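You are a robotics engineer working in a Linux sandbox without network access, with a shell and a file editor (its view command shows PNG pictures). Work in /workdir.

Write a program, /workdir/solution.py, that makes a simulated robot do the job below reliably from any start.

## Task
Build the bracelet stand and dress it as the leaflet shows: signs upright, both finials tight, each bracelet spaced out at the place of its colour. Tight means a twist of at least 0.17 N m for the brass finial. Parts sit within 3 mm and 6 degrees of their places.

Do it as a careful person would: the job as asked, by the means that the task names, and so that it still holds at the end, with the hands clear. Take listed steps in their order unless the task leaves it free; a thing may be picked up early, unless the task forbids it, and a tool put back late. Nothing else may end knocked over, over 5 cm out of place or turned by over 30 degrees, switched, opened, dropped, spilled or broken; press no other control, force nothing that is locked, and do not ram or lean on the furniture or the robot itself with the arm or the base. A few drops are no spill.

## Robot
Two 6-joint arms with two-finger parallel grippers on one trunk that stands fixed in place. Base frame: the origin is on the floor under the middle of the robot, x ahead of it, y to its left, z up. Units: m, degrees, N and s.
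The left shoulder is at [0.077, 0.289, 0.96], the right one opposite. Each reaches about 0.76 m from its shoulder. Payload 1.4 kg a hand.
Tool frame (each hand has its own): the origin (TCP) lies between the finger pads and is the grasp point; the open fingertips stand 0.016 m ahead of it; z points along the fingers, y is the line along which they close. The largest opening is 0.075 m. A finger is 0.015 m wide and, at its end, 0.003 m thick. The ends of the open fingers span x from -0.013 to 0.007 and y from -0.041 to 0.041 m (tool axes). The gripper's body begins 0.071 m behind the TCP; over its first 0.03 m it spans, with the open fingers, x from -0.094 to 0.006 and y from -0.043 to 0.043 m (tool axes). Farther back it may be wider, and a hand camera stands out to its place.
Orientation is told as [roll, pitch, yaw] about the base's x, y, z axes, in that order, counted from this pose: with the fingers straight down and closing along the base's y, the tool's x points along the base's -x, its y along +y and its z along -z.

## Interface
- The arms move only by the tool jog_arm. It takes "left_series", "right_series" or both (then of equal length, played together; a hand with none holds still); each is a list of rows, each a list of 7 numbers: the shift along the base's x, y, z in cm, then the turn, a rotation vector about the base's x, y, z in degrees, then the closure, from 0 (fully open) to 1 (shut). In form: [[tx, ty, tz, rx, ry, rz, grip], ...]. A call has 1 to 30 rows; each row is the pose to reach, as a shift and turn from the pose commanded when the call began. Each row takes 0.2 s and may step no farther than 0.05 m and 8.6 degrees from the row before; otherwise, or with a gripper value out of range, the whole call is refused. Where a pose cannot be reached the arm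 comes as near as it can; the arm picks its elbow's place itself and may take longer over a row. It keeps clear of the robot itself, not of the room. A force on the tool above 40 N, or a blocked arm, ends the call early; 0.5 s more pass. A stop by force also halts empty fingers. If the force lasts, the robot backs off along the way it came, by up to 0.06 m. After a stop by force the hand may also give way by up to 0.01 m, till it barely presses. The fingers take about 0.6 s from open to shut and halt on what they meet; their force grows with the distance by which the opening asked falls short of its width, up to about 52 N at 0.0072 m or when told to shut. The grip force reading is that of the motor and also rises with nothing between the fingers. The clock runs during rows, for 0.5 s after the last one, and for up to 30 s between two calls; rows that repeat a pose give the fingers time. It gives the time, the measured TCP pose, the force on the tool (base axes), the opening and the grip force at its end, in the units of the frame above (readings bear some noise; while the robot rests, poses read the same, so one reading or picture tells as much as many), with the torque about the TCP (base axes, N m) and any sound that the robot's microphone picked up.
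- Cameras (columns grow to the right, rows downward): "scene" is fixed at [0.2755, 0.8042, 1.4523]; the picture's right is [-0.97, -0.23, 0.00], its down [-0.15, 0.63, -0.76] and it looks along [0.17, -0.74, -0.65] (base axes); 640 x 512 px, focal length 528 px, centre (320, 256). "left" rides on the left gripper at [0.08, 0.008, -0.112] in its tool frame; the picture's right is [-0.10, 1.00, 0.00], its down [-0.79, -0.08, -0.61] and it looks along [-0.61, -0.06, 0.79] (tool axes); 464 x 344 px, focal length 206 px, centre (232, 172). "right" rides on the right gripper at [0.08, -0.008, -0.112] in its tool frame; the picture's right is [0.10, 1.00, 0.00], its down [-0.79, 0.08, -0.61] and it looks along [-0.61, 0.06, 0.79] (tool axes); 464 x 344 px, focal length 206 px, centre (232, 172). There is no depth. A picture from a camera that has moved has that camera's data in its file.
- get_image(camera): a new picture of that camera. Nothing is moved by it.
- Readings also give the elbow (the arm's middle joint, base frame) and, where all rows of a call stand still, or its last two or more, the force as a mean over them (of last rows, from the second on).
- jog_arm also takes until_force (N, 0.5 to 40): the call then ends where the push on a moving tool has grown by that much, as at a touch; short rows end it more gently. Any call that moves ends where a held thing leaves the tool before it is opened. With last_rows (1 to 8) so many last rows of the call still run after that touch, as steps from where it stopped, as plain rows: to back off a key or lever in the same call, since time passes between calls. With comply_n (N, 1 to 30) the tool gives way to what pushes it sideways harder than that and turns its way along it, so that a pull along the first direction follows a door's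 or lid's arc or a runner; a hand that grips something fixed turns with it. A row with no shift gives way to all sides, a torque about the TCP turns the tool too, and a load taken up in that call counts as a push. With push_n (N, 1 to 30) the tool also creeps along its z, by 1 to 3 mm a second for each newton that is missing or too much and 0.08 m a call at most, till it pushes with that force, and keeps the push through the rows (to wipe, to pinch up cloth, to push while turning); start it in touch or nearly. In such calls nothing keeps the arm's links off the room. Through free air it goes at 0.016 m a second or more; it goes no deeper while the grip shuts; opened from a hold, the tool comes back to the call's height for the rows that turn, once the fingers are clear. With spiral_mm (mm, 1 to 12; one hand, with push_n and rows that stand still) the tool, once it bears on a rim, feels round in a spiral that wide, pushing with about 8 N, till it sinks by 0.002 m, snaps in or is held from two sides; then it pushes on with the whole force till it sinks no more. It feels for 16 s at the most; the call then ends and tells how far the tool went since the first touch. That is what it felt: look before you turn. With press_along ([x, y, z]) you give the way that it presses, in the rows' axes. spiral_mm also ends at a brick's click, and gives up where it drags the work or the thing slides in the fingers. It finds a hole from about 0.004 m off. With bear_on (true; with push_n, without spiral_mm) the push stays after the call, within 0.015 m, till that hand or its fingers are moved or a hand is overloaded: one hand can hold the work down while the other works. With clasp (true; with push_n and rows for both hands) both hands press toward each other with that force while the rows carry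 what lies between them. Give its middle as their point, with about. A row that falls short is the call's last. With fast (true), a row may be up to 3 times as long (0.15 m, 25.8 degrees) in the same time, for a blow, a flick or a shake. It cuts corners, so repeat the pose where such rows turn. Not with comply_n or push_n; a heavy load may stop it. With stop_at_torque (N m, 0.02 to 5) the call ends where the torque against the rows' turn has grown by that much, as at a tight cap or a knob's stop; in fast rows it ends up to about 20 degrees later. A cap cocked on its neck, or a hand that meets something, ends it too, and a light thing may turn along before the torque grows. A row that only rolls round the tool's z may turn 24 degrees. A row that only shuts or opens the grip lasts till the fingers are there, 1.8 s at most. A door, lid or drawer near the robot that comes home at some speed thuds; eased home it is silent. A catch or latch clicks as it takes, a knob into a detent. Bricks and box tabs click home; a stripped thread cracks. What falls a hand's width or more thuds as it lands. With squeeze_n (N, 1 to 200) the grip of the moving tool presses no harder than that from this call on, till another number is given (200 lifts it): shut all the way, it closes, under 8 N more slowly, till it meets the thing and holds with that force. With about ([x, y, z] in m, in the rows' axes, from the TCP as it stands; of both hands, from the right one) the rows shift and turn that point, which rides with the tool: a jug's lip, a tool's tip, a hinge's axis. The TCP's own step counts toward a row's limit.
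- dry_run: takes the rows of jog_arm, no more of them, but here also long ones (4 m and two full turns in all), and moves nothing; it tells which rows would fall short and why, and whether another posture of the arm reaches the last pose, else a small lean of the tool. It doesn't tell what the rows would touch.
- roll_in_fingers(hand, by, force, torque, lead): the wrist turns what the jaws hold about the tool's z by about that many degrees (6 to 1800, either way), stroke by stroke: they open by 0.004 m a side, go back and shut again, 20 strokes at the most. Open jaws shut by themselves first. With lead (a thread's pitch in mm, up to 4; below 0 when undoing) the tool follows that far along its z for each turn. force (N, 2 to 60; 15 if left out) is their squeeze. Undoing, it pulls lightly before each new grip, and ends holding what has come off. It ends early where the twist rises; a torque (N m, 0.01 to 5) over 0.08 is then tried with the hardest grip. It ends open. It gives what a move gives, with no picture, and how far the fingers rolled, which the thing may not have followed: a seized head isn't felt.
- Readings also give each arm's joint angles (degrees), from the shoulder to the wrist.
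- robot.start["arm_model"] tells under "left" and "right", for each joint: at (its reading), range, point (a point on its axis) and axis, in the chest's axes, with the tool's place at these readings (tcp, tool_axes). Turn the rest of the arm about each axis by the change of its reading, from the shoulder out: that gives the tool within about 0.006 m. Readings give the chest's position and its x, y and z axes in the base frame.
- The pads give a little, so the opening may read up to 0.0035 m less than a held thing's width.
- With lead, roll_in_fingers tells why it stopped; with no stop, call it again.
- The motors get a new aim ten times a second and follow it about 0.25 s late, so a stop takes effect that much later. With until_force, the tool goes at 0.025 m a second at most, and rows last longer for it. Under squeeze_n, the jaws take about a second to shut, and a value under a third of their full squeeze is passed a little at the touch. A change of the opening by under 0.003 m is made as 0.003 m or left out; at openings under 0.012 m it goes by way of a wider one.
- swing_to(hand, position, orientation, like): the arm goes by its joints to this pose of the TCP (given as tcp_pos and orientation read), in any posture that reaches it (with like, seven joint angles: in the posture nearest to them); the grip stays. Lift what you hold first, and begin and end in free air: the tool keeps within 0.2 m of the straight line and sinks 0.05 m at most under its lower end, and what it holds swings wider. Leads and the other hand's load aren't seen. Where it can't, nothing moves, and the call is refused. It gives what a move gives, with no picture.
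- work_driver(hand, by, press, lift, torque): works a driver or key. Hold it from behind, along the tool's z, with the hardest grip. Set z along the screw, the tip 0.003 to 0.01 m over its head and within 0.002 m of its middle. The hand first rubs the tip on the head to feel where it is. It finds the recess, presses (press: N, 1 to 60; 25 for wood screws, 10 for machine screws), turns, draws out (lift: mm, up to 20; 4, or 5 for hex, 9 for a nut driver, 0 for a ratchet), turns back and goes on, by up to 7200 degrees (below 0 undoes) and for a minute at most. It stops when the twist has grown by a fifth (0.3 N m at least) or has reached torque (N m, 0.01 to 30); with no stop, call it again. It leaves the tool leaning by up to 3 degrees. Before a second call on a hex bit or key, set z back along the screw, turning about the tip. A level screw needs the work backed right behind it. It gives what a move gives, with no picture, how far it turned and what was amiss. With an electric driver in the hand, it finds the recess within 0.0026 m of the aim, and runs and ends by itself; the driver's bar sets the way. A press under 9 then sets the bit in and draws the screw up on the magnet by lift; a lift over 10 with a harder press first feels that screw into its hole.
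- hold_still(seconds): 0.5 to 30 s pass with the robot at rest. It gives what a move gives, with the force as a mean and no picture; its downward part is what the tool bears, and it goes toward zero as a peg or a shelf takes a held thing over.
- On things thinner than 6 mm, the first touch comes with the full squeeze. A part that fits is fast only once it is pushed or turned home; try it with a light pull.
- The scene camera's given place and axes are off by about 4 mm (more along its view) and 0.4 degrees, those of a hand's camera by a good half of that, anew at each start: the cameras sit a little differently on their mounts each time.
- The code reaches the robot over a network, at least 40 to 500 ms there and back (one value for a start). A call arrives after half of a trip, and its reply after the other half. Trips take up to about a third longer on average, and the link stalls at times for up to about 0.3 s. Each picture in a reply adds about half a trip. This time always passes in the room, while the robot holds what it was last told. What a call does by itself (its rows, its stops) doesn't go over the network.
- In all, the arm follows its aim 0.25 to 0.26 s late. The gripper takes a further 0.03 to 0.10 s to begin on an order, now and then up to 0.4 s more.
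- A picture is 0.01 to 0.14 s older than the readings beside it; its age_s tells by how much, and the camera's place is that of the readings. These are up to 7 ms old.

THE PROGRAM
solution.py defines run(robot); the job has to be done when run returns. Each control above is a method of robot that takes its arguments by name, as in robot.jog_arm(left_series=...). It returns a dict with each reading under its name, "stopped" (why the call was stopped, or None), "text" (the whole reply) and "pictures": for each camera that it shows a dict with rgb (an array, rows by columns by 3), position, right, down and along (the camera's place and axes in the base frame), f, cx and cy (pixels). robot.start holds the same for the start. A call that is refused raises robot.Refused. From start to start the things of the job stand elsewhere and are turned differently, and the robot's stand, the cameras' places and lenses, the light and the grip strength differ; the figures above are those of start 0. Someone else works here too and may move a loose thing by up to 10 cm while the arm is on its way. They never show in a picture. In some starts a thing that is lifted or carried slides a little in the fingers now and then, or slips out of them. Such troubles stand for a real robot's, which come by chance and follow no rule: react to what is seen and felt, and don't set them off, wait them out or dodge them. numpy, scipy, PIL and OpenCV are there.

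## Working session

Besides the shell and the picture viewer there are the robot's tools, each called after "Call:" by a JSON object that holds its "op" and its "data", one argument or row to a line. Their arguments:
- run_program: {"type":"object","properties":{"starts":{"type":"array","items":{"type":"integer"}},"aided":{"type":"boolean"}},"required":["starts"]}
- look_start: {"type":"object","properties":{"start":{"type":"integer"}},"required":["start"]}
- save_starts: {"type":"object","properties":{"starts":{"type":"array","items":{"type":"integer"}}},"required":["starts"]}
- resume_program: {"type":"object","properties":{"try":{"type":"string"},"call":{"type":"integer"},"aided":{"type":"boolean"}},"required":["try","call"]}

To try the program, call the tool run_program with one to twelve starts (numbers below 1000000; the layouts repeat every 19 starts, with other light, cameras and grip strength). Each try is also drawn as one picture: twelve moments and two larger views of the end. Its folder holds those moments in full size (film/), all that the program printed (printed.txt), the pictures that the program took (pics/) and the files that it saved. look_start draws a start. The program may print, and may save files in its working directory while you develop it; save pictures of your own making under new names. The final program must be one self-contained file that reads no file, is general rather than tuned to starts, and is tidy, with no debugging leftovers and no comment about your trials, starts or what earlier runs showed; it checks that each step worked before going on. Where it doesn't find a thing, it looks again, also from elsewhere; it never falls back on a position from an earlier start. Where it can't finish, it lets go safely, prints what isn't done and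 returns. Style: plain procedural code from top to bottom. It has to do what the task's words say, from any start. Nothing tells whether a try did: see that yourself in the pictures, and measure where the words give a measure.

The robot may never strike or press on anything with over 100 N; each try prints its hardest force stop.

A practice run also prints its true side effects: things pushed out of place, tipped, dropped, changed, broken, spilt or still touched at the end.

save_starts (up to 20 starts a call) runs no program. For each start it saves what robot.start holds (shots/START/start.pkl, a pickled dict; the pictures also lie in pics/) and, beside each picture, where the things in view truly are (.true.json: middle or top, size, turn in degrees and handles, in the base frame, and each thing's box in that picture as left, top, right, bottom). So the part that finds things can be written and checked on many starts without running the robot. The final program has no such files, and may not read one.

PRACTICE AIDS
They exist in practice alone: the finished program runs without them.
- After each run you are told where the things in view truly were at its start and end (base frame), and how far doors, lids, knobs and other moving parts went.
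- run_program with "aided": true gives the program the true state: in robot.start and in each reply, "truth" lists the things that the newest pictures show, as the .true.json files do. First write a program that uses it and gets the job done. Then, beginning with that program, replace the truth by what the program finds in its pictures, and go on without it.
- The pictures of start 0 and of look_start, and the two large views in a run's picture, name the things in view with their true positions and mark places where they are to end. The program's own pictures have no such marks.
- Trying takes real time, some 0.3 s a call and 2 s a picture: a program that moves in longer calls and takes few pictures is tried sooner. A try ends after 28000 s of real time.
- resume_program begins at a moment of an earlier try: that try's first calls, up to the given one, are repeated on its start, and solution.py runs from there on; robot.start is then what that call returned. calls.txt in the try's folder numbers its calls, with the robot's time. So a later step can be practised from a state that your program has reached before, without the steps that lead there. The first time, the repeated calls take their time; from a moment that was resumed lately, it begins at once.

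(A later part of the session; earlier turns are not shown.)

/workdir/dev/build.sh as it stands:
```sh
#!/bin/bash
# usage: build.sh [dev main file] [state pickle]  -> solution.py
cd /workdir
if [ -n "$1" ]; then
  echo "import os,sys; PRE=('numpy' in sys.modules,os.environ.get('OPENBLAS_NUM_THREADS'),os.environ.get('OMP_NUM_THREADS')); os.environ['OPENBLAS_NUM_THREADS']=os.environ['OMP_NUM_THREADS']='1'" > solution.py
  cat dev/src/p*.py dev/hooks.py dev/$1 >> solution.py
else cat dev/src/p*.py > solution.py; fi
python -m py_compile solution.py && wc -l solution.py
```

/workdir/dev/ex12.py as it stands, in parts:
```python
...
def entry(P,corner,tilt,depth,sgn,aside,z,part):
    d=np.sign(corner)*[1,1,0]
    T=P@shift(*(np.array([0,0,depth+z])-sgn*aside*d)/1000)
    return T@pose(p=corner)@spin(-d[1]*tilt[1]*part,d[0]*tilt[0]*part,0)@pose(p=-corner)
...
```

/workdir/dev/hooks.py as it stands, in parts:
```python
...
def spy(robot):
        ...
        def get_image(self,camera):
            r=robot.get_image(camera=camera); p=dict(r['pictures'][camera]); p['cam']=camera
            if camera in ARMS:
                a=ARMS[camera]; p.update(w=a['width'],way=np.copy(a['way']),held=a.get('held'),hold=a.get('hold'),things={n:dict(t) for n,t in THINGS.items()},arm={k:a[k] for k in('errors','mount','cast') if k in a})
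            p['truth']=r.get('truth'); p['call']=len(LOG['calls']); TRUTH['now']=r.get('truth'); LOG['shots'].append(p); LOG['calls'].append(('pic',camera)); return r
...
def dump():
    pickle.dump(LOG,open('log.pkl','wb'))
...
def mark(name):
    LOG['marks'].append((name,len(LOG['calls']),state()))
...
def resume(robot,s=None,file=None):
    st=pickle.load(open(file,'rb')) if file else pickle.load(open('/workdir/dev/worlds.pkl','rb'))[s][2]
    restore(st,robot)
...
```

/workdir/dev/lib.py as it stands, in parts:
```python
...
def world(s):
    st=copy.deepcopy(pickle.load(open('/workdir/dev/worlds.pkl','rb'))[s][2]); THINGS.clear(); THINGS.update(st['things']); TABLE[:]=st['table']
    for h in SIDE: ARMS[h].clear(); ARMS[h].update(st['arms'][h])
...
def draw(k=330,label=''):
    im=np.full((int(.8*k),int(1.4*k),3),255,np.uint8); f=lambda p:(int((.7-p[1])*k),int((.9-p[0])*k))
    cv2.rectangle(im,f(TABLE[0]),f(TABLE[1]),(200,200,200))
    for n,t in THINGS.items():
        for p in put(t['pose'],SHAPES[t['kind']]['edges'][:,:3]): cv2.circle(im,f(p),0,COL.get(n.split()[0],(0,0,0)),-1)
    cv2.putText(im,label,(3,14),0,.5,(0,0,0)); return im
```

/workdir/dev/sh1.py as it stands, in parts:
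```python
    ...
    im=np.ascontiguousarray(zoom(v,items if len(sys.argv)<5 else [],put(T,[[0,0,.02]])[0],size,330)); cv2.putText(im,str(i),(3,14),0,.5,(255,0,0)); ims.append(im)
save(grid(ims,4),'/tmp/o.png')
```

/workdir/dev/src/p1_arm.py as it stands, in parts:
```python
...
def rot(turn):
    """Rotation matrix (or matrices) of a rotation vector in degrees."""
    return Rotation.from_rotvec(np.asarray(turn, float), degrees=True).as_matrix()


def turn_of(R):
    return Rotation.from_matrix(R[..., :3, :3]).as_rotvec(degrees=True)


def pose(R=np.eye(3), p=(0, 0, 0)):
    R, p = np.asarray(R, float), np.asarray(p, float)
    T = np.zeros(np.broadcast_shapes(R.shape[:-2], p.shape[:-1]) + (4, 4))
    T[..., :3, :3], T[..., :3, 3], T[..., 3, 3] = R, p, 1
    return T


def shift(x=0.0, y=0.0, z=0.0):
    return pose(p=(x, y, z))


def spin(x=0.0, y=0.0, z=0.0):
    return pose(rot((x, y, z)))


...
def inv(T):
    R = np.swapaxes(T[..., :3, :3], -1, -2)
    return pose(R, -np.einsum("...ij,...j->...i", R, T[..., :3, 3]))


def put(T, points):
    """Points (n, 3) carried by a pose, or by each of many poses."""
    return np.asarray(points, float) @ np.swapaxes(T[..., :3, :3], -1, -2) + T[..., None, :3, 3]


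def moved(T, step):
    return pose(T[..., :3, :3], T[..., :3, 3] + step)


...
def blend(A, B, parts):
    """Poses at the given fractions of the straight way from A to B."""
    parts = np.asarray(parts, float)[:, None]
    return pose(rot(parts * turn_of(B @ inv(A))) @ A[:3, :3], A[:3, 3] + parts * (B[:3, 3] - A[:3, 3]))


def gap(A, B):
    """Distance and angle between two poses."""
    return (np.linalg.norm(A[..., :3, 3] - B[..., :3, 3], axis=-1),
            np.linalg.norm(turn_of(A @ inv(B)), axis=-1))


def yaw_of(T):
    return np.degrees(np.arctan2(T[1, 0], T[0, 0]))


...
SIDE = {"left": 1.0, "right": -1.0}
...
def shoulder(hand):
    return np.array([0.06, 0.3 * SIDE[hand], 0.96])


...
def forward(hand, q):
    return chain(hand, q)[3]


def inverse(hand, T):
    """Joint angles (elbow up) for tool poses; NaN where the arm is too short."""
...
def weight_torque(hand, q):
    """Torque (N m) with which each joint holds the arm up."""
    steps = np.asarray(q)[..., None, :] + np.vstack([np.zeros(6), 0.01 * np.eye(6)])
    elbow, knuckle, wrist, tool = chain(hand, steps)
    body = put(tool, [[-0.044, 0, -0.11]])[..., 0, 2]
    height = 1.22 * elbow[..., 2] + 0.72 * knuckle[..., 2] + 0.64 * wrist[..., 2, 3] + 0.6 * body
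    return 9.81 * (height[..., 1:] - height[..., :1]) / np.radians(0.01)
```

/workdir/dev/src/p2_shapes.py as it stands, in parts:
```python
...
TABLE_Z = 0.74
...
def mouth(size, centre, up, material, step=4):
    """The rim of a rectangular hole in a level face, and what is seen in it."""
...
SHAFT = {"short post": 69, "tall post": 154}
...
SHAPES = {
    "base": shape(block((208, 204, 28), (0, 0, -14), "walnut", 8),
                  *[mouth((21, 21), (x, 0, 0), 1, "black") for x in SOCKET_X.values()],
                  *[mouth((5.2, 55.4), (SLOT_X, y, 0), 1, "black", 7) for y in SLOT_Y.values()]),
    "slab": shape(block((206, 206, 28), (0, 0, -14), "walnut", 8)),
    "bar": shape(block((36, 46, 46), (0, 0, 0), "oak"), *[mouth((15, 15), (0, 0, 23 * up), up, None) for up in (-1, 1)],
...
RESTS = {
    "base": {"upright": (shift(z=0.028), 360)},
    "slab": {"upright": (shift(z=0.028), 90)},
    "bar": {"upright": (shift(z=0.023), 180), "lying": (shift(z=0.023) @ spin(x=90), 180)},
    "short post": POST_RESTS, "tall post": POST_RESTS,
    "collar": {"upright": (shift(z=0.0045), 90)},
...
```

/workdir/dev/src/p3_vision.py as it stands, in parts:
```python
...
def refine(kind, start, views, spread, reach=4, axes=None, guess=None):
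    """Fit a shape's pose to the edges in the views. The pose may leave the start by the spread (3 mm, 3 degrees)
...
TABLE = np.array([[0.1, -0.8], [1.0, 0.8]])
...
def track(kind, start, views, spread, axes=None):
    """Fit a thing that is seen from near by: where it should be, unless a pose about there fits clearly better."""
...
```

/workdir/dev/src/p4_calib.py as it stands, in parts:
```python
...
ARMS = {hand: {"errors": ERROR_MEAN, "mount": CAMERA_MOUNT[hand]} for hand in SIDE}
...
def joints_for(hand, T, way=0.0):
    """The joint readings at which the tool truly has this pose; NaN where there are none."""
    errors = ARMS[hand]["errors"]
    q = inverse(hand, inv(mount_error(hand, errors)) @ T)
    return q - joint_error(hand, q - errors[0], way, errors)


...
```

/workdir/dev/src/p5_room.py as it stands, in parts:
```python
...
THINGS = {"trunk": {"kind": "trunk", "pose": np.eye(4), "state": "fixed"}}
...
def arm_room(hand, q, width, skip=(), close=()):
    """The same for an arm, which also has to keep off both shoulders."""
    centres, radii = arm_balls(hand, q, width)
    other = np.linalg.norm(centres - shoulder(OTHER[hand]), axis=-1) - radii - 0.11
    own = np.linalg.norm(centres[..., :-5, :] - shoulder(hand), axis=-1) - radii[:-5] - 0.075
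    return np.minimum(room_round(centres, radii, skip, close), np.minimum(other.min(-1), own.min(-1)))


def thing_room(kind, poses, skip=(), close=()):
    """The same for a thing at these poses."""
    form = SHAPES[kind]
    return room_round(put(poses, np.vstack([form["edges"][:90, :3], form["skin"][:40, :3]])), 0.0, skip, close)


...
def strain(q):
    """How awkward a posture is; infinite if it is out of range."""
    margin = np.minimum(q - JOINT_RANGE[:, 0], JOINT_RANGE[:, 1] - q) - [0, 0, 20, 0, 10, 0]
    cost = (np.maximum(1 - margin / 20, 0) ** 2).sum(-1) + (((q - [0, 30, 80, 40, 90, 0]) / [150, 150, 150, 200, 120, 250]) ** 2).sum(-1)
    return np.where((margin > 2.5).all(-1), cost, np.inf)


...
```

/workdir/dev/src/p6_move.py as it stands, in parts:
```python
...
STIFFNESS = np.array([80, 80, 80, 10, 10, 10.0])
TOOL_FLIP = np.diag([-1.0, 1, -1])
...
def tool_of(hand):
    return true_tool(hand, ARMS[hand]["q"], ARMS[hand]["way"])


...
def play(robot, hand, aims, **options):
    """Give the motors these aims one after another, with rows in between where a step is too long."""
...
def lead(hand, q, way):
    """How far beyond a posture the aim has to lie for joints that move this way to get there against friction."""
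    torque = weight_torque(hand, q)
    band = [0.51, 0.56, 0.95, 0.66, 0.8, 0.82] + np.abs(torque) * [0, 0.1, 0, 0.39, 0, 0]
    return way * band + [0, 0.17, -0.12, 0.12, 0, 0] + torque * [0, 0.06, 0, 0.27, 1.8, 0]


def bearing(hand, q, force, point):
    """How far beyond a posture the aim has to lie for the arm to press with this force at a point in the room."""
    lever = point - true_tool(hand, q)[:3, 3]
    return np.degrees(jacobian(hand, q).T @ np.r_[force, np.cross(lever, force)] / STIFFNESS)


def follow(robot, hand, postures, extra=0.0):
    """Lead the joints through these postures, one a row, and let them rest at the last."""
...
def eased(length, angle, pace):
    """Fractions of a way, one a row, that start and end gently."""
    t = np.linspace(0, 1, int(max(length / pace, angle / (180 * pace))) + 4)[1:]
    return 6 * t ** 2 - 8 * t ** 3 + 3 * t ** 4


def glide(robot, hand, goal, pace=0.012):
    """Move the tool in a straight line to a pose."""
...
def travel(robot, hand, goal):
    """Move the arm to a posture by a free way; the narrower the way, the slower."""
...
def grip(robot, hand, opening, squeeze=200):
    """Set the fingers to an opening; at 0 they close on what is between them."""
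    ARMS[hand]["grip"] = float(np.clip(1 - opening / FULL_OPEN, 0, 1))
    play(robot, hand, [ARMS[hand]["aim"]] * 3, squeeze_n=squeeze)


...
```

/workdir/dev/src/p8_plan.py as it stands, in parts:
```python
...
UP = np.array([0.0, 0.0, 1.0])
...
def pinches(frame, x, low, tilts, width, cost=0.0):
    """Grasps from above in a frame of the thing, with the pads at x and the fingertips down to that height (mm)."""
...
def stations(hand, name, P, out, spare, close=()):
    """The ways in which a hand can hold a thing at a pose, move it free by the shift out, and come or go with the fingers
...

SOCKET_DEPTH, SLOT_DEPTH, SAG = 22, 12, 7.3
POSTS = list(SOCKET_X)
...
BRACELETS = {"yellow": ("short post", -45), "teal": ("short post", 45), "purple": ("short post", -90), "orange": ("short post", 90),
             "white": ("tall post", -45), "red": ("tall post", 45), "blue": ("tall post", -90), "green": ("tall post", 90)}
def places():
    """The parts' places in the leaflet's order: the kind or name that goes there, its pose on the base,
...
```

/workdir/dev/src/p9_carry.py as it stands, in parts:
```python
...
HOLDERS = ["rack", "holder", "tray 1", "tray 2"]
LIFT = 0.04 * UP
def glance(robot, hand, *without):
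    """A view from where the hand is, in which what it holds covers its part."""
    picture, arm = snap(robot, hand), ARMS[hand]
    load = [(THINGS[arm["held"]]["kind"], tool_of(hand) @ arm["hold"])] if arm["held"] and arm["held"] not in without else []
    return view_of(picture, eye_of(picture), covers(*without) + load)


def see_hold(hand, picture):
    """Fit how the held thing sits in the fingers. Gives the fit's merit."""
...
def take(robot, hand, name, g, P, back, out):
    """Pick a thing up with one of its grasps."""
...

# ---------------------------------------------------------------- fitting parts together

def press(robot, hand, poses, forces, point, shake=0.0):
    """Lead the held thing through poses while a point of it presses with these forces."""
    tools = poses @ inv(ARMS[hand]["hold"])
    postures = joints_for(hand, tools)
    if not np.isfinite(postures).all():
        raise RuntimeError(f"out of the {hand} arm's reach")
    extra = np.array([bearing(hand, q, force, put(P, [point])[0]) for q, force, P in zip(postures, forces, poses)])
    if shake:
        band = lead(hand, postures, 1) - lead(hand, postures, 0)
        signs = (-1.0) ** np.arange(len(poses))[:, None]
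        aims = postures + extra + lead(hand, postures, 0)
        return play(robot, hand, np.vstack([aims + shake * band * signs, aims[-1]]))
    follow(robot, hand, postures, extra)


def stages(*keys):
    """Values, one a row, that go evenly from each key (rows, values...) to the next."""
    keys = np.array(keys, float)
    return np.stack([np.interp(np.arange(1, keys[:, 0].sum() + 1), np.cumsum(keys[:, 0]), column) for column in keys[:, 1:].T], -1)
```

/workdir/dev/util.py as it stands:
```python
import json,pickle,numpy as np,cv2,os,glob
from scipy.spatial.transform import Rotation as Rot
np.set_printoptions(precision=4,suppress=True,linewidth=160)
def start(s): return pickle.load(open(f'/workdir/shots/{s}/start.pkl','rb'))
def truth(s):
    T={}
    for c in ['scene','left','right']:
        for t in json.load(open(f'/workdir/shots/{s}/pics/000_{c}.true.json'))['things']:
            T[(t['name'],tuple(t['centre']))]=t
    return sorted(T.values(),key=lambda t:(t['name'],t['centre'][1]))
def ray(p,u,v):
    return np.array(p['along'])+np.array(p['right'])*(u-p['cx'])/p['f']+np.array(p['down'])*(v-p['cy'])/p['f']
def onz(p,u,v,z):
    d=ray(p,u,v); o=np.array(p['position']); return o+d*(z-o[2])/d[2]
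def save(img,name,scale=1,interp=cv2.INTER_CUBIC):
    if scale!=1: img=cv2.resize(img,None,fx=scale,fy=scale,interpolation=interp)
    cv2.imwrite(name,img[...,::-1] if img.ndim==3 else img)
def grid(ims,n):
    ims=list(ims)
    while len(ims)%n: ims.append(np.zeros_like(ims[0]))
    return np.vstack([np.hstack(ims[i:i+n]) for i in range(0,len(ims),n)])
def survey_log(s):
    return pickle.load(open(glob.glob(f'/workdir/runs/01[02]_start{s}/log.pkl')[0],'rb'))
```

Call:
{"op": "resume_program", "data": {
  "try": "018_start14",
  "call": 142
}}

```text
start 14: the program ran to its end; ended at 596 s after 94 calls; force stops 0; side effects: bar sign black is still touched; picture: runs/025_start14/film.png
truly, at the start (base frame, m): weighted stand base middle [0.462, -0.028, 0.754], turned -93.0 degrees; short oak post middle [0.505, 0.2, 0.809], turned -90.0 degrees; square brass collar middle [0.527, 0.123, 0.744], turned 81.0 degrees; velvet bar middle [0.414, 0.377, 0.763], turned -92.0 degrees; tall oak post middle [0.505, 0.26, 0.852], turned -90.0 degrees; square brass collar middle [0.617, 0.362, 0.744], turned 33.0 degrees; velvet bar middle [0.382, -0.334, 0.763], turned -91.0 degrees; sign plate middle [0.51, -0.245, 0.773], turned -90.0 degrees; sign plate middle [0.55, -0.245, 0.773], turned -90.0 degrees; sign plate middle [0.47, -0.245, 0.773], turned -90.0 degrees; wide laced bracelet middle [0.285, -0.324, 0.778], turned -90.0 degrees; wide laced bracelet middle [0.259, 0.051, 0.75], turned 97.0 degrees; wide laced bracelet middle [0.298, 0.337, 0.778], turned -88.0 degrees; wide laced bracelet middle [0.251, -0.077, 0.75], turned 101.0 degrees; wide laced bracelet middle [0.417, 0.146, 0.75], turned 131.0 degrees; wide laced bracelet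 middle [0.297, 0.385, 0.778], turned -88.0 degrees
truly, at the end (base frame, m): weighted stand base middle [0.462, -0.028, 0.754], turned -93.0 degrees; short oak post middle [0.505, 0.2, 0.809], turned -90.0 degrees; square brass collar middle [0.527, 0.123, 0.744], turned 81.0 degrees; velvet bar middle [0.414, 0.377, 0.763], turned -92.0 degrees; tall oak post middle [0.505, 0.26, 0.852], turned -90.0 degrees; square brass collar middle [0.617, 0.362, 0.744], turned 33.0 degrees; velvet bar middle [0.382, -0.334, 0.763], turned -91.0 degrees; sign plate middle [0.51, -0.245, 0.773], turned -90.0 degrees; sign plate middle [0.374, -0.023, 0.807], turned -93.0 degrees; sign plate middle [0.47, -0.245, 0.773], turned -90.0 degrees; wide laced bracelet middle [0.298, 0.337, 0.778], turned -88.0 degrees; wide laced bracelet middle [0.417, 0.146, 0.75], turned 131.0 degrees; wide laced bracelet middle [0.297, 0.385, 0.778], turned -88.0 degrees; bangle tray middle [0.285, -0.3, 0.748], turned -90.0 degrees; stand leaflet middle [0.725, 0.043, 0.873], turned -91.0 degrees; bangle tray middle [0.299, 0.313, 0.748], turned -88.0 degrees
black sign
  seen [ 0.05  0.28 -0.09  0.01 -0.01 -0.07] 0.72
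  seen [ 0.47  0.13 -0.08 -0.01 -0.   -0.03] 0.74
  at [-0.57  0.16  2.71  0.15 -0.07 -0.01]
  width 0.0528 0.054
  hold [0.3 0.  0.2] [-0.   0.5  0.1] 0.78 0.68
  hold [ 0.3  0.  -0.3] [-0.   0.1 -0.1] 0.71 0.67
0 1 E [ 0. -0.  0.] -> [ -1.7  -1.    9.8  -3.1  -1.4  -2.5   0.4   1.   -7.9   1.5   0.8 -14.4  -0.1   0.3  -0.3]
  hold [ 0.4  0.  -0.2] [-0.   0.1 -0.1] 0.66 0.64
1 1 E [ 0.  0. -0.] -> [-2.7 -2.   7.5  1.7  2.5  3.5 12.5 11.3 -0.6 12.9 11.4  0.9  2.  -1.5 -0.1]
  hold [ 0.4  0.  -0.3] [-0.  -0.  -0.1] 0.72 0.68
0 1.5 E [-0. -0. -0.] -> [ -3.   -2.4   7.6  -1.4  -0.7  -8.6   0.    0.9  -9.    2.1   0.7 -20.2  -0.3   0.3  -0.5]
  hold [ 0.4  0.  -0.2] [-0.   0.2 -0.1] 0.68 0.62
1 1.5 E [ 0.  0. -0.] -> [-3.1 -2.2  7.5  2.1  1.8 -1.  21.  20.4 -1.9 20.3 18.7  2.1  3.4 -3.  -0.3]
  hold [ 0.4  0.  -0.3] [-0.   0.  -0.1] 0.73 0.67
0 1 E [ 0.9  0.1 -0.4] -> [ -2.   -1.6   8.2  -4.6  -3.8  -1.5   0.    1.2  -7.2   1.2   0.8 -14.2  -0.2   0.3  -0.4]
  hold [ 0.4  0.  -0.2] [-0.  -0.  -0.1] 0.7 0.66
1 1 E [-1.  -0.2 -0.1] -> [-3.5 -2.1  7.3  1.2  1.7  2.9 13.6 13.2  1.1 13.5 11.9  1.2  2.1 -1.6 -0.2]
  hold [ 0.4  0.  -0.3] [-0.   0.2 -0.1] 0.72 0.68
0 1.5 E [-0.7 -0.1  0.4] -> [-3.1 -1.7  7.  -4.3 -3.  -2.8 -3.1 -0.6 -3.3  0.6  0.  -2.  -0.5  0.3 -0.3]
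  hold [ 0.4  0.  -0.2] [-0.   0.2 -0.1] 0.65 0.62
1 1.5 E [1.3 0.8 0.1] -> [-2.5 -1.1  9.7  3.5  3.6 -1.6 19.5 17.7 -1.6 18.5 16.6  2.1  3.2 -2.5 -0.4]
  hold [ 0.4  0.  -0.3] [-0.   0.3 -0.1] 0.72 0.64
0 1 E [1.8 1.3 0.2] -> [ -2.3  -2.5   7.9  -4.3  -3.5  -2.   -1.1   0.3  -7.2  -0.1  -0.1 -14.6  -0.2   0.5  -0.5]
  hold [ 0.4  0.  -0.3] [-0.   0.1 -0.1] 0.7 0.66
1 1 E [-1.3  0.4  0.2] -> [-3.1 -2.2  6.9  0.6  1.   1.5 12.8 12.7 -0.4 12.7 12.   0.7  2.3 -1.4 -0.1]
  hold [ 0.5  0.  -0.2] [-0.   0.6 -0.1] 0.67 0.6
0 1.5 E [-0.4 -1.2  0.9] -> [ -3.2  -2.3   8.2  -1.3  -2.   -3.4   3.2   1.1  -9.6   3.3   1.3 -21.8  -0.1   0.   -0.6]
  hold [ 0.4  0.  -0.3] [-0.   0.4 -0.1] 0.72 0.65
1 1.5 E [1.6 1.3 0.3] -> [-1.6 -2.5  8.5  3.1  1.9 -0.8 21.3 18.6 -1.5 20.2 17.4  1.6  3.2 -3.  -0.3]
```

```bash
cd /workdir/dev; export OMP_NUM_THREADS=1 OPENBLAS_NUM_THREADS=1; cat > fr2.py <<'E'
from lib import *
def q_of(r,h): return inverse(h,pose(Rotation.from_euler('xyz',r[h+'_orientation'],degrees=True).as_matrix()@TOOL_FLIP,r[h+'_tcp_pos']))
def rows_of(L):
    prev=None
    for c in L['calls']:
        if c[0]=='pic': continue
        if c[0]=='jog_arm' and prev is not None and not c[1] and len(c[3])>5:
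            h=max(SIDE,key=lambda h:np.abs(q_of(c[2],h)-q_of(prev,h)).max()); S=np.array(c[3]); T0=forward(h,c[4][h])
            A=inverse(h,pose(rot(S[:,3:6])@T0[:3,:3],T0[:3,3]+S[:,:3]/100))
            if np.abs(A[-2]-A[-3]).max()<1e-6 and np.abs(A[-1]-A[-2]).max()>.2: yield h,A,q_of(prev,h),q_of(c[2],h)
        prev=c[2]
def data(paths):
    R=[]
    for k,f in enumerate(paths):
        for h,A,q0,q in rows_of(pickle.load(open(f,'rb'))):
            way=np.sign(A[-2]-A[-1])*(np.abs(A[-2]-A[-1])>.2)
            R.append((2*k+(h=='left'),way,A[-2]-q,weight_torque(h,q),q-q0,lead(h,q,way),A[-2]-A[max(-8,-len(A))],q))
    return [np.array(x) for x in zip(*R)]
if __name__=='__main__':
    I,W,E,TQ,D,LD,V,Q=data(sorted(glob.glob('/workdir/runs/01[78]_*/log.pkl')))
    print(len(I))
    for j in range(6):
        m=(W[:,j]!=0)&(np.abs(D[:,j])>2); e=(E-LD)[m,j]; w=W[m,j]; t=TQ[m,j]
        X=np.c_[w,w*np.abs(t),np.ones_like(w),t,w*np.minimum(np.abs(V[m,j]),3)]; c=np.linalg.lstsq(X,e,rcond=None)[0]; r=e-X@c
        per=[(np.mean((r*w)[I[m]==i]),np.mean(r[I[m]==i])) for i in np.unique(I)]
        print(j,m.sum(),'rms now %.2f fit %.2f'%(np.sqrt((e**2).mean()),r.std()),c.round(3),'per-arm sd band/bias',np.std(per,0).round(2),'tq',t.mean().round(1),t.std().round(1))
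E
python fr2.py; python - <<'E'
from fr2 import *
I,W,E,TQ,D,LD,V,Q=data(['/workdir/runs/025_start14/log.pkl'])
for k in range(0,14): print(W[k],(E-LD)[k].round(2),D[k].round(1),TQ[k,1:4].round(1))
E
```

```text
[ 1.  1. -1. -1.  1.  1.] [ 0.12  0.65 -0.47  0.11  0.12  0.07] [ 69.6  55.9 -38.5 -16.9   3.5  14.2] [-11.6  -5.1  -0.2]
[ 1.  1.  1. -1.  1.  0.] [ 0.12  0.44 -0.64 -0.11  0.09  0.02] [ 0.   3.8  3.  -6.2  0.   0.1] [-11.9  -5.   -0.2]
[-1.  1. -1. -1.  1. -0.] [ 0.02  0.46 -0.27 -0.11  0.15 -0.01] [-0.2  3.2 -0.1 -3.5 -0.1  0. ] [-12.1  -5.   -0.2]
[ 1. -1. -1.  1.  0. -0.] [ 0.03  0.16 -0.13 -0.19 -0.04  0.  ] [ 0.2 -1.9 -5.8  7.8 -0.  -0. ] [-12.   -5.   -0.2]
[ 1. -1.  1. -1.  1.  1.] [-0.05  0.23 -0.56  0.32  0.13  0.11] [ 33.7 -19.5  36.2 -14.2   5.3  36.5] [-9.8 -4.7 -0.1]
[-1.  1. -1.  1. -1. -1.] [-0.12  0.82 -0.29  0.15 -0.1   0.08] [ -1.9  21.2 -36.4  30.3  -3.4  -1.9] [-11.7  -4.7   0.2]
[ 0.  1.  1. -1. -1.  1.] [-0.13  0.94 -0.13 -0.5   0.39  0.01] [ 0.1  0.9  1.2 -1.6  0.1  0.2] [-11.8  -4.6   0.2]
[-1.  1.  1. -1. -1. -1.] [-0.    0.22 -0.29 -2.79  0.31  0.7 ] [-0.1  2.5 -3.5  1.3 -0.1 -0.2] [-12.   -4.6   0.2]
[ 1.  1.  1. -1.  1.  1.] [-0.01 -0.51 -0.13 -1.21  0.39  0.18] [  1.7 -21.5  39.8 -33.9   3.4   2.2] [-10.   -4.6  -0.1]
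[-1. -1. -1.  1.  0.  0.] [-0.13 -0.03 -0.22  0.01  0.02 -0.02] [-0.1 -1.4 -1.3  2.9 -0.1  0. ] [-9.9 -4.7 -0.1]
[ 1. -1. -1.  1.  1. -1.] [ 0.03 -0.24  0.49 -0.53  0.19 -0.15] [ 0.3 -1.2 -0.8  1.9 -0.  -0.1] [-9.9 -4.7 -0.1]
[-1.  1. -1.  1. -1. -1.] [-0.17  0.5  -0.29  0.05 -0.22 -0.13] [ -1.8  21.1 -35.4  29.5  -3.2  -2. ] [-11.8  -4.6   0.2]
[-1. -1. -1.  1.  0.  0.] [-0.14  0.06 -0.21 -0.01 -0.06 -0.03] [-0.1 -1.3 -1.5  3.   0.   0. ] [-10.   -4.8  -0.2]
[ 1. -1.  1.  1.  1. -0.] [-0.14  0.08 -0.41  0.03  0.02  0.17] [ 0.6 -0.7  2.1  1.3  0.4 -0.1] [-9.8 -4.7 -0.1]Traceback (most recent call last):
  File "/workdir/dev/fr2.py", line 20, in <module>
    I,W,E,TQ,D,LD,V,Q=data(sorted(glob.glob('/workdir/runs/01[78]_*/log.pkl')))
                      ~~~~^^^^^^^^^^^^^^^^^^^^^^^^^^^^^^^^^^^^^^^^^^^^^^^^^^^^^
  File "/workdir/dev/fr2.py", line 15, in data
    for h,A,q0,q in rows_of(pickle.load(open(f,'rb'))):
                    ~~~~~~~^^^^^^^^^^^^^^^^^^^^^^^^^^^
  File "/workdir/dev/fr2.py", line 7, in rows_of
    if c[0]=='jog_arm' and prev is not None and not c[1] and len(c[3])>5:
                                                                 ~^^^
IndexError: tuple index out of range
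```

```bash
cd /workdir/dev; export OMP_NUM_THREADS=1 OPENBLAS_NUM_THREADS=1
cat > pl4.py <<'E'
from lib import *
for s in map(int,sys.argv[1:]):
    world(s); o=[]
    order=['black sign','red sign','cream sign','tall post','short post','collar 1','collar 2','bar 1','bar 2','finial 1','finial 2']+[c+' bracelet' for c in BRACELETS]
    for name in order:
        t=THINGS[name]; P=t['pose']
        n=sum(len(stations(h,name,P,LIFT,.02,HOLDERS)) for h in SIDE)
        if not n:
            why=[]
            for other in list(THINGS):
                if other!=name and (gap(THINGS[other]['pose'],P)[0]<.3 or other in('trunk','leaflet')):
                    keep=THINGS.pop(other)
                    if sum(len(stations(h,name,P,LIFT,.02,HOLDERS)) for h in SIDE): why.append(other)
                    THINGS[other]=keep
            o.append('%s %s(%d,%d y%d d%d)%s'%(name,t['rest'][0],*P[:2,3]*1000,yaw_of(P),1000*min(np.linalg.norm((P[:3,3]-shoulder(h))[:2]) for h in SIDE),why))
        del THINGS[name]
    print(s,'; '.join(o),flush=True)
E
(python pl4.py $(seq 0 9) > /tmp/a.txt &  python pl4.py $(seq 10 18) > /tmp/b.txt; wait); cat /tmp/a.txt /tmp/b.txt
```

```text
0 collar 2 u(735,278 y-10 d675)[]
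1 finial 1 u(617,-314 y3 d557)[]
2 
3 collar 2 u(728,610 y13 d737)[]; finial 2 u(475,-341 y10 d417)[]
4 
5 
6 
7 finial 2 u(354,-455 y-17 d333)[]
8 
9 yellow bracelet u(207,318 y85 d149)['trunk', 'tray 2']; teal bracelet u(201,223 y86 d161)['trunk', 'tray 2']; purple bracelet u(205,-277 y159 d147)['orange bracelet', 'white bracelet', 'trunk']; green bracelet u(204,272 y82 d146)['tray 2', 'trunk']
10 bar 2 u(656,6 y80 d664)[]
11 
12 collar 1 u(756,316 y36 d697)[]; collar 2 u(630,508 y50 d607)['bar 2']
13 collar 2 u(725,493 y10 d693)[]
14 collar 1 u(609,365 y32 d553)[]; white bracelet l(202,-224 y29 d161)['tray 1', 'trunk']
15 teal bracelet l(211,175 y-45 d196)['trunk', 'base', 'tray 1']
16 
17 collar 1 u(668,38 y4 d662)['base']
18 
```

```bash
cd /workdir/dev; export OMP_NUM_THREADS=1 OPENBLAS_NUM_THREADS=1; python - <<'E'
p='src/p9_carry.py'; s=open(p).read()
a=s.index('# ---------------------------------------------------------------- fitting parts together')
s=s[:a]+'''# ---------------------------------------------------------------- fitting parts together

# How a kind goes in: the corner that leads (mm), the tilt toward it along x and y, how far aside of its mate it comes down (mm),
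# and the force (N) with which it then slides up to it. The last two are negative where the held part has the hole.
ENTRIES = {"sign": ((2, 27, -27), (14, 8), 2, 1.3), "post": ((10, 10, 0), (8, 8), 3.5, 1.0),
           "collar": ((11, 11, -4.5), (7, 7), -2.5, -1.3), "bar": ((7.5, 7.5, -23), (8, 8), -2.5, -2.0)}
WAYS = np.array([[1, 1, 0], [1, -1, 0], [-1, 1, 0], [-1, -1, 0]])


def held_pose(hand):
    return tool_of(hand) @ ARMS[hand]["hold"]


def carry(robot, hand, P, pace=0.012):
    glide(robot, hand, P @ inv(ARMS[hand]["hold"]), pace)


def press(robot, hand, poses, forces, point):
    """Lead the held thing through poses while a point of it presses with these forces."""
    postures = joints_for(hand, poses @ inv(ARMS[hand]["hold"]))
    if not np.isfinite(postures).all():
        raise RuntimeError(f"out of the {hand} arm's reach")
    follow(robot, hand, postures, np.array([bearing(hand, q, force, put(P, [point])[0]) for q, force, P in zip(postures, forces, poses)]))


def relax(robot, hand):
    """Stop pressing."""
    q = ARMS[hand]["q"]
    play(robot, hand, np.linspace(ARMS[hand]["aim"], q + lead(hand, q, 0), 4)[1:])


def stages(*keys):
    """Values, one a row, that go evenly from each key (rows, values...) to the next."""
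    keys = np.array(keys, float)
    return np.stack([np.interp(np.arange(1, keys[:, 0].sum() + 1), np.cumsum(keys[:, 0]), column) for column in keys[:, 1:].T], -1)


def entry_poses(entry, mouth, way, rows):
    """Poses of a part about the mouth of its place, for rows of: share of the way aside, height (mm), share of the tilt."""
    corner, (along, across), aside, _ = entry
    rows, corner = np.array(rows, float), (way + UP) * corner / 1000
    tilts = pose(rot(rows[:, 2:3] * [-way[1] * across, way[0] * along, 0]))
    return mouth @ pose(p=corner + (rows[:, 1:2] * UP - rows[:, :1] * aside * way) / 1000) @ tilts @ pose(p=-corner)


def best_way(hand, entry, mouth, mates):
    """The corner toward which the held part can be tilted with the most room."""
    costs = []
    for way in WAYS:
        poses = entry_poses(entry, mouth, way, [(1, 6, 1), (0, -4, 1), (0, -5, 0.5)])
        q = joints_for(hand, poses @ inv(ARMS[hand]["hold"]))
        room = min(arm_room(hand, q, ARMS[hand]["width"]).min(), thing_room(THINGS[ARMS[hand]["held"]]["kind"], poses, mates).min())
        costs.append(strain(q).max() + 100 * max(0.015 - room, 0))
    return WAYS[np.argmin(costs)]


def catch(robot, hand, entry, mouth, way):
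    """Dip one corner into its mate, slide up to it and straighten. Gives how deep (m) the part then is."""
    corner = (way + UP) * entry[0] / 1000
    carry(robot, hand, entry_poses(entry, mouth, way, [(1, 4, 1)])[0], 0.008)
    o = [(put(inv(mouth) @ held_pose(hand), [corner])[0] - corner) * 1000]
    rows = stages((0, 1, 4, 1, 0, 0), (4, 1, -3, 1, 0, 0), (2, 1, -3, 1, 0, 2.5), (4, -0.3, -3, 1, 1, 2.5), (2, -0.3, -4, 1, 1, 2.5),
                  (8, -0.3, -5, 0, 1, 2.5), (2, 0, -6, 0, 0.3, 2.5))
    for part in (rows[:6], rows[6:12], rows[12:]):
        forces = part[:, 3:4] * entry[3] * (mouth[:3, :3] @ way) - part[:, 4:5] * UP
        press(robot, hand, entry_poses(entry, mouth, way, part[:, :3]), forces, corner)
        o.append((put(inv(mouth) @ held_pose(hand), [corner])[0] - corner) * 1000)
    print("  catch", way[:2], *[x.round(1) for x in o], turn_of(inv(mouth) @ held_pose(hand)).round(1))
    return -(inv(mouth) @ held_pose(hand))[2, 3]


def sink(robot, hand, P, force):
    """Lead the held part straight down to a pose and press it there. Gives how high (m) above that it stays."""
    start = held_pose(hand)
    parts = np.r_[eased(gap(start, P)[0], 0, 0.006), 1, 1]
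    press(robot, hand, blend(start, P, parts), -force * np.clip(3 * parts - 2, 0.3, 1)[:, None] * UP, np.zeros(3))
    D = inv(P) @ held_pose(hand)
    print("  sunk", (D[:3, 3] * 1000).round(1), turn_of(D).round(1))
    return D[2, 3]
'''
open(p,'w').write(s)
p='src/p8_plan.py'; s=open(p).read()
s=s.replace('SOCKET_DEPTH, SLOT_DEPTH, SAG = 22, 12, 7.3','SOCKET_DEPTH, SLOT_DEPTH, SAG = 22, 22, 7.3')
open(p,'w').write(s)
E
cat > ex13.py <<'E'
def tr(robot,h,*keys):
    for t in robot.get_image(camera=h).get('truth') or []:
        if any(k in t['name'] for k in keys) and np.hypot(*(np.array(t['centre'])-THINGS['base']['pose'][:3,3])[:2])<.17: print('   T',t['name'],t['centre'],t['yaw'],t['tilt'])
def flatten():
    for n,t in THINGS.items():
        if t['kind'] in('collar','finial') and t['state']=='loose': t['pose'][2,3]=TABLE_Z+RESTS[t['kind']]['upright'][0][2,3]
def fetch(robot,part,Q,out):
    B=THINGS['base']['pose']; out=B[:3,:3]@out
    fixed=[n for n,t in THINGS.items() if t['state']=='placed']+['base']; best=[]
    for name in [n for n in THINGS if (n==part or THINGS[n]['kind']==part) and THINGS[n]['state']=='loose']:
        A={h:stations(h,name,THINGS[name]['pose'],LIFT,.02,HOLDERS) for h in SIDE}
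        Z={h:stations(h,name,B@Q,out,.007 if 'sign' in part else .016,fixed) for h in SIDE}
        best+=[(A[h][g][0]+Z[h][g][0],name,h,g,A[h][g],Z[h][g]) for h in SIDE for g in A[h] if g in Z[h] and (part!='bar' or g<9)]
    _,name,h,g,a,z=min(best,key=lambda b:b[0]); print(name,h,g)
    take(robot,h,name,g,*a[1:],LIFT)
    travel(robot,h,joints_for(h,moved(z[1],out)@inv(ARMS[h]['hold'])))
    return name,h,z[1],z[2],out
def anchor(robot,h,mate):
    v=glance(robot,h,mate); see_hold(h,v['picture']); t=THINGS[mate]; B=t['pose']
    if mate=='base': B2,share,n,_=refine('base',B,[v],[3,3,2,.5,.5,1],5)
    else: B2,share=track(t['kind'],B,[v],[1.5,1.5,1,1,1,1.5])
    top=np.array([[0,0,SHAFT.get(mate,0)/1000]])
    print('  mate',((put(B2,top)-put(B,top))[0]*1000).round(1),turn_of(B2@inv(B)).round(1),round(share,2)); return B2@inv(B)
def leave(robot,h,name,P,back,spare):
    arm=ARMS[h]; relax(robot,h); THINGS[name].update(pose=P,state='placed'); arm['held']=None
    grip(robot,h,arm['width']+spare); glide(robot,h,moved(tool_of(h),back))
def run(robot):
    robot=spy(robot); resume(robot,14); flatten(); rng=np.random.default_rng(0)
    try:
      for i,(part,Q,out) in enumerate(places()[:9]):
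        name,h,P,back,out=fetch(robot,part,Q,out); mark('hover %d'%i)
        fam=part.split()[-1]; post='short post' if Q[0,3]<0 else 'tall post'; mate='base' if fam in('sign','post') else post
        depth={'sign':22,'post':22,'collar':SHAFT[post]-22,'bar':46}[fam]/1000
        for k in range(4):
            P2=anchor(robot,h,mate)@P; mouth=P2@shift(z=depth)
            way=best_way(h,ENTRIES[fam],mouth,[mate])
            if fam=='collar': carry(robot,h,mouth@shift(z=.015),.008)
            if catch(robot,h,ENTRIES[fam],mouth,way)>.006: break
            relax(robot,h); carry(robot,h,moved(held_pose(h),.008*UP)); carry(robot,h,moved(P,out))
        else: break
        sink(robot,h,P2,5)
        leave(robot,h,name,P,back,.007 if fam=='sign' else .016); tr(robot,h,fam); mark('placed %d'%i)
    except Exception: traceback.print_exc(limit=-2)
    dump()
E
./build.sh ex13.py
```

```text
1619 solution.py
```

Call:
{"op": "resume_program", "data": {
  "try": "018_start14",
  "call": 142,
  "aided": true
}}

```text
start 14: the program ran to its end; ended at 534 s after 73 calls; force stops 0; side effects: bar post high is still touched; picture: runs/026_start14/film.png
truly, at the start (base frame, m): weighted stand base middle [0.462, -0.028, 0.754], turned -93.0 degrees; short oak post middle [0.505, 0.2, 0.809], turned -90.0 degrees; square brass collar middle [0.527, 0.123, 0.744], turned 81.0 degrees; velvet bar middle [0.414, 0.377, 0.763], turned -92.0 degrees; tall oak post middle [0.505, 0.26, 0.852], turned -90.0 degrees; square brass collar middle [0.617, 0.362, 0.744], turned 33.0 degrees; velvet bar middle [0.382, -0.334, 0.763], turned -91.0 degrees; sign plate middle [0.51, -0.245, 0.773], turned -90.0 degrees; sign plate middle [0.55, -0.245, 0.773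], turned -90.0 degrees; sign plate middle [0.47, -0.245, 0.773], turned -90.0 degrees; wide laced bracelet middle [0.285, -0.324, 0.778], turned -90.0 degrees; wide laced bracelet middle [0.259, 0.051, 0.75], turned 97.0 degrees; wide laced bracelet middle [0.298, 0.337, 0.778], turned -88.0 degrees; wide laced bracelet middle [0.251, -0.077, 0.75], turned 101.0 degrees; wide laced bracelet middle [0.417, 0.146, 0.75], turned 131.0 degrees; wide laced bracelet middle [0.297, 0.385, 0.778], turned -88.0 degrees
truly, at the end (base frame, m): weighted stand base middle [0.462, -0.028, 0.754], turned -93.0 degrees; short oak post middle [0.505, 0.2, 0.809], turned -90.0 degrees; square brass collar middle [0.527, 0.123, 0.744], turned 81.0 degrees; velvet bar middle [0.414, 0.377, 0.763], turned -92.0 degrees; tall oak post middle [0.524, -0.033, 0.892], turned -94.0 degrees; square brass collar middle [0.617, 0.362, 0.744], turned 33.0 degrees; velvet bar middle [0.382, -0.334, 0.763], turned -91.0 degrees; sign plate middle [0.379, 0.04, 0.773], turned -93.0 degrees; sign plate middle [0.376, -0.023, 0.773], turned -94.0 degrees; sign plate middle [0.372, -0.087, 0.773], turned -93.0 degrees; wide laced bracelet middle [0.285, -0.324, 0.778], turned -90.0 degrees; wide laced bracelet middle [0.259, 0.051, 0.75], turned 97.0 degrees; wide laced bracelet middle [0.298, 0.337, 0.778], turned -88.0 degrees; wide laced bracelet middle [0.251, -0.077, 0.75], turned 101.0 degrees; wide laced bracelet middle [0.417, 0.146, 0.75], turned 131.0 degrees; wide laced bracelet middle [0.297, 0.385, 0.778], turned -88.0 degrees
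black sign right 4
  seen [ 0.05  0.28 -0.09  0.01 -0.01 -0.07] 0.72
  seen [ 0.47  0.13 -0.08 -0.01 -0.   -0.04] 0.75
  at [-0.47  0.16  1.92  0.15 -0.17 -0.01]
  width 0.0528 0.054
  hold [0.3 0.  0.2] [ 0.   0.9 -0. ] 0.76 0.68
  hold [ 0.3  0.  -0.3] [-0.  -0.1 -0.2] 0.73 0.71
  mate [ 1.3 -1.1 -0.3] [ 0.1 -0.  -0.2] 0.97
  catch [ 1 -1] [-2.4  1.8  5.3] [-2.1  2.6 -2.5] [ 1.2 -0.8 -5.5] [  0.7  -0.7 -13.5] [ 0.   0.2 -0.1]
  sunk [ 0.2 -0.6 -1.3] [-0.  -0.1 -0.3]
   T sign plate [0.376, -0.023, 0.773] -94.0 0
red sign right 5
  seen [ 1.11  0.    0.04  0.    0.   -0.56] 0.74
  seen [ 0.25  0.08 -0.01 -0.   -0.    0.08] 0.79
  at [-0.76  0.86  0.9  -0.09  0.03 -0.11]
  width 0.0528 0.054
  hold [ 0.2  0.1 -0.4] [-0.1 -0.1  0.1] 0.79 0.76
  hold [ 0.4  0.  -0.7] [-0.  -0.1  0. ] 0.77 0.72
  mate [ 1.1 -0.4 -0.4] [ 0.1 -0.   0.1] 0.96
  catch [ 1 -1] [-2.7  1.8  4.5] [-2.6  1.8 -1.9] [ 0.6 -1.3 -6.3] [  0.2  -1.  -10.9] [ 0.1  0.3 -0.3]
  sunk [ 0.  -1.1 -0.5] [-0.1 -0.  -0.1]
   T sign plate [0.376, -0.023, 0.773] -94.0 0
   T sign plate [0.372, -0.087, 0.773] -93.0 0
cream sign right 5
  seen [ 0.39  1.54  0.05 -0.01  0.    0.19] 0.59
  seen [-0.01 -0.25  0.06 -0.    0.    0.22] 0.56
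  at [-0.58  0.62  0.96  0.02 -0.09  0.06]
  width 0.0528 0.054
  hold [-0.2  0.  -0.3] [-0. -0.  0.] 0.55 0.48
  hold [ 0.   0.  -0.7] [-0.   0.1 -0. ] 0.66 0.57
  mate [ 1.  -0.6 -0.6] [-0.2  0.  -0. ] 0.97
  catch [-1  1] [ 1.  -1.6  4.4] [ 1.4 -2.4 -1.9] [-1.3 -0.7 -6.3] [ -2.3   0.2 -13. ] [-0.3  0.   0.2]
  sunk [-1.5 -0.2 -1. ] [-0.2 -0.1  0.1]
   T sign plate [0.379, 0.04, 0.773] -93.0 0
   T sign plate [0.376, -0.023, 0.773] -94.0 0
   T sign plate [0.372, -0.087, 0.773] -93.0 0
tall post left 7
  seen [-0.56 -0.34  0.11  0.03 -0.01 -0.41] 0.55
  seen [-1.72  0.05  0.03  0.02 -0.04  0.27] 0.58
  at [ 0.17  0.14  2.33 -0.07 -0.22  0.04]
  width 0.0192 0.02
  hold [-0.7 -0.3  0.6] [ 0.  -0.3 -0.1] 0.66 0.62
  hold [ 0.3 -0.1 -0.3] [-0.   0.2 -0. ] 0.67 0.65
  mate [1.1 1.4 0.3] [ 0.  -0.   0.2] 0.9
Traceback (most recent call last):
  File "solution.py", line 1470, in carry
    glide(robot, hand, P @ inv(ARMS[hand]["hold"]), pace)
    ~~~~~^^^^^^^^^^^^^^^^^^^^^^^^^^^^^^^^^^^^^^^^^^^^^^^^
  File "solution.py", line 1066, in glide
    raise RuntimeError(f"out of the {hand} arm's reach")
RuntimeError: out of the left arm's reach
```

```bash
cd /workdir; cat runs/026*/printed.txt | grep -v "seen\|width" | head -70
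```

```text
black sign right 4
  at [-0.47  0.16  1.92  0.15 -0.17 -0.01]
  hold [0.3 0.  0.2] [ 0.   0.9 -0. ] 0.76 0.68
  hold [ 0.3  0.  -0.3] [-0.  -0.1 -0.2] 0.73 0.71
  mate [ 1.3 -1.1 -0.3] [ 0.1 -0.  -0.2] 0.97
  catch [ 1 -1] [-2.4  1.8  5.3] [-2.1  2.6 -2.5] [ 1.2 -0.8 -5.5] [  0.7  -0.7 -13.5] [ 0.   0.2 -0.1]
  sunk [ 0.2 -0.6 -1.3] [-0.  -0.1 -0.3]
   T sign plate [0.376, -0.023, 0.773] -94.0 0
red sign right 5
  at [-0.76  0.86  0.9  -0.09  0.03 -0.11]
  hold [ 0.2  0.1 -0.4] [-0.1 -0.1  0.1] 0.79 0.76
  hold [ 0.4  0.  -0.7] [-0.  -0.1  0. ] 0.77 0.72
  mate [ 1.1 -0.4 -0.4] [ 0.1 -0.   0.1] 0.96
  catch [ 1 -1] [-2.7  1.8  4.5] [-2.6  1.8 -1.9] [ 0.6 -1.3 -6.3] [  0.2  -1.  -10.9] [ 0.1  0.3 -0.3]
  sunk [ 0.  -1.1 -0.5] [-0.1 -0.  -0.1]
   T sign plate [0.376, -0.023, 0.773] -94.0 0
   T sign plate [0.372, -0.087, 0.773] -93.0 0
cream sign right 5
  at [-0.58  0.62  0.96  0.02 -0.09  0.06]
  hold [-0.2  0.  -0.3] [-0. -0.  0.] 0.55 0.48
  hold [ 0.   0.  -0.7] [-0.   0.1 -0. ] 0.66 0.57
  mate [ 1.  -0.6 -0.6] [-0.2  0.  -0. ] 0.97
  catch [-1  1] [ 1.  -1.6  4.4] [ 1.4 -2.4 -1.9] [-1.3 -0.7 -6.3] [ -2.3   0.2 -13. ] [-0.3  0.   0.2]
  sunk [-1.5 -0.2 -1. ] [-0.2 -0.1  0.1]
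   T sign plate [0.379, 0.04, 0.773] -93.0 0
   T sign plate [0.376, -0.023, 0.773] -94.0 0
   T sign plate [0.372, -0.087, 0.773] -93.0 0
tall post left 7
  at [ 0.17  0.14  2.33 -0.07 -0.22  0.04]
  hold [-0.7 -0.3  0.6] [ 0.  -0.3 -0.1] 0.66 0.62
  hold [ 0.3 -0.1 -0.3] [-0.   0.2 -0. ] 0.67 0.65
  mate [1.1 1.4 0.3] [ 0.  -0.   0.2] 0.9
Traceback (most recent call last):
  File "solution.py", line 1470, in carry
    glide(robot, hand, P @ inv(ARMS[hand]["hold"]), pace)
    ~~~~~^^^^^^^^^^^^^^^^^^^^^^^^^^^^^^^^^^^^^^^^^^^^^^^^
  File "solution.py", line 1066, in glide
    raise RuntimeError(f"out of the {hand} arm's reach")
RuntimeError: out of the left arm's reach
```

```bash
cd /workdir/dev; export OMP_NUM_THREADS=1 OPENBLAS_NUM_THREADS=1
cat > src/pa_base.py <<'E'


# ---------------------------------------------------------------- sliding the base to face the robot

BASE_HALF = np.array([0.104, 0.102])
# The base is held by the wall between a socket and its rear or front face.
BASE_GRASPS = [grasp for x, width in ((90.25, 27.5), (-72.25, 63.5)) for yaw in (90, -90)
               for grasp in pinches(shift(x=x / 1000) @ spin(z=yaw), 0, -7, (-30, -15, 0, 15, 30), width)]
BASE_DRAG, BASE_GYRATION = 10.0, 0.078


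def on_plan(rows):
    """Poses of the base for rows of x, y and yaw."""
    rows = np.asarray(rows, float)
    return pose(rot(rows[..., 2:] * UP), rows * [1, 1, 0] + (TABLE_Z + 0.028) * UP)


def plan_of(T):
    return np.r_[T[:2, 3], yaw_of(T)]


def slide_rows(corners, step):
    """Rows of x, y and yaw that pass through these corners, about a step apart."""
    legs = [np.linspace(a, b, int(np.linalg.norm((b - a) * [1, 1, 0.002]) / step) + 2)[1:] for a, b in zip(corners, corners[1:])]
    return np.vstack([corners[0], *legs])


def sweep_room(rows, points):
    """The least distance of each point from the base on its way."""
    over = np.abs(put(inv(on_plan(rows)), points)[..., :2]) - BASE_HALF
    return (np.linalg.norm(np.maximum(over, 0), axis=-1) + np.minimum(over.max(-1), 0)).min(0)


def plan_slide():
    """A way for the base to a place near the robot, facing it. Gives its corners, and the parts that lie in that way."""
    start, plans = plan_of(THINGS["base"]["pose"]), []
    names = [name for name in THINGS if name not in ("base", "trunk")]
    outlines = [put(THINGS[name]["pose"], SHAPES[THINGS[name]["kind"]]["edges"][:, :3]) for name in names]
    outlines = [points[np.argsort(points[:, 2] > TABLE_Z + 0.05, kind="stable")[:80]] for points in outlines]
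    firsts, points = np.cumsum([0] + [len(points) for points in outlines[:-1]]), np.vstack(outlines)
    movable = np.array([THINGS[name]["kind"] in ("bar", "collar", "finial", "bracelet") for name in names])
    asked = np.minimum(np.minimum.reduceat(sweep_room([start], points), firsts) - 0.002, 0.012)
    for x in np.arange(max(TABLE[0, 0] + 0.112, 0.35), 0.445, 0.015):
        for y in np.arange(-0.06, 0.061, 0.02):
            goal = np.array([x, y, 0])
            for pivot in [start[:2], goal[:2], goal[:2] + [0.03, 0], (start[:2] + goal[:2]) / 2]:
                rows = slide_rows([start, np.r_[pivot, start[2]], np.r_[pivot, 0], goal], 0.02)
                lack = asked - np.minimum.reduceat(sweep_room(rows, points), firsts)
                cost = 0.01 * len(rows) + 25 * max(x - 0.37, 0) + 300 * y ** 2 + (lack > 0)[movable].sum() + 500 * np.maximum(lack, 0)[~movable].sum()
                plans.append((cost, [start, np.r_[pivot, start[2]], np.r_[pivot, 0], goal], [name for name, hit in zip(names, movable & (lack > 0)) if hit], np.maximum(lack, 0)[~movable].max()))
    return min(plans, key=lambda plan: plan[0])
E
cat > pl5.py <<'E'
from lib import *
ims=[]
for s in range(19):
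    world(s); t0=time.time(); c,C,N,hard=plan_slide(); print(s,'front %.3f cost %.1f hard %.0f'%(TABLE[0,0],c,hard*1000),(np.array(C)[[0,1,3]]*[1000,1000,1]).round().astype(int).tolist(),[n.replace(' bracelet','') for n in N])
    im=draw(300,str(s)); k=300
    for T in on_plan(slide_rows(C,.04)):
        cv2.polylines(im,[np.int32([[(.7-p[1])*k,(.9-p[0])*k] for p in put(T,np.array([[1,1,0],[1,-1,0],[-1,-1,0],[-1,1,0]])*.103)])],True,(255,150,150))
    ims.append(im[20:,20:-20])
print(time.time()-t0); save(grid(ims,4),'/tmp/o.png')
E
rm -f /tmp/o.png; python pl5.py
```

```text
0 front 0.292 cost 1.9 hard 0 [[493, -24, -1], [493, -24, -1], [404, 0, 0]] ['collar 1']
1 front 0.196 cost 1.4 hard 0 [[474, -28, 170], [395, -20, 170], [365, -20, 0]] ['purple']
2 front 0.188 cost 0.2 hard 0 [[454, -32, 172], [454, -32, 172], [365, 0, 0]] []
3 front 0.292 cost 6.8 hard 5 [[556, 121, 90], [480, 91, 90], [404, 60, 0]] ['bar 2', 'purple']
4 front 0.188 cost 2.2 hard 0 [[466, 48, -90], [408, 54, -90], [350, 60, 0]] ['teal']
5 front 0.192 cost 0.2 hard 0 [[411, 46, -148], [411, 46, -148], [350, 0, 0]] []
6 front 0.252 cost 29.8 hard 29 [[559, 98, -93], [469, 60, -93], [439, 60, 0]] ['bar 2', 'purple', 'teal']
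7 front 0.196 cost 2.2 hard 0 [[471, -36, -2], [395, -20, -2], [365, -20, 0]] ['purple', 'teal']
8 front 0.244 cost 2.3 hard 0 [[498, 36, 180], [427, 18, 180], [356, 0, 0]] ['bar 1', 'purple']
9 front 0.148 cost 0.2 hard 0 [[319, 10, 66], [335, 15, 66], [350, 20, 0]] []
10 front 0.248 cost 1.6 hard 0 [[482, -56, 0], [390, -40, 0], [360, -40, 0]] ['teal']
11 front 0.232 cost 1.7 hard 0 [[408, 105, 176], [387, 73, 176], [365, 40, 0]] ['purple']
12 front 0.292 cost 3.0 hard 0 [[446, 122, -88], [446, 122, -88], [404, 0, 0]] ['bar 1', 'purple']
13 front 0.244 cost 0.7 hard 0 [[399, 118, -166], [399, 118, -166], [356, 40, 0]] []
14 front 0.184 cost 1.2 hard 0 [[452, -27, -3], [440, -20, -3], [410, -20, 0]] []
15 front 0.196 cost 2.2 hard 0 [[382, 54, 173], [366, 27, 173], [350, 0, 0]] ['bar 2', 'purple']
16 front 0.228 cost 1.2 hard 0 [[436, 99, -2], [393, 60, -2], [350, 20, 0]] ['purple']
17 front 0.292 cost 1.0 hard 0 [[476, 56, -77], [476, 56, -77], [404, 0, 0]] []
18 front 0.248 cost 1.1 hard 0 [[393, 62, 75], [377, 31, 75], [360, 0, 0]] ['purple']
0.3754723072052002
```

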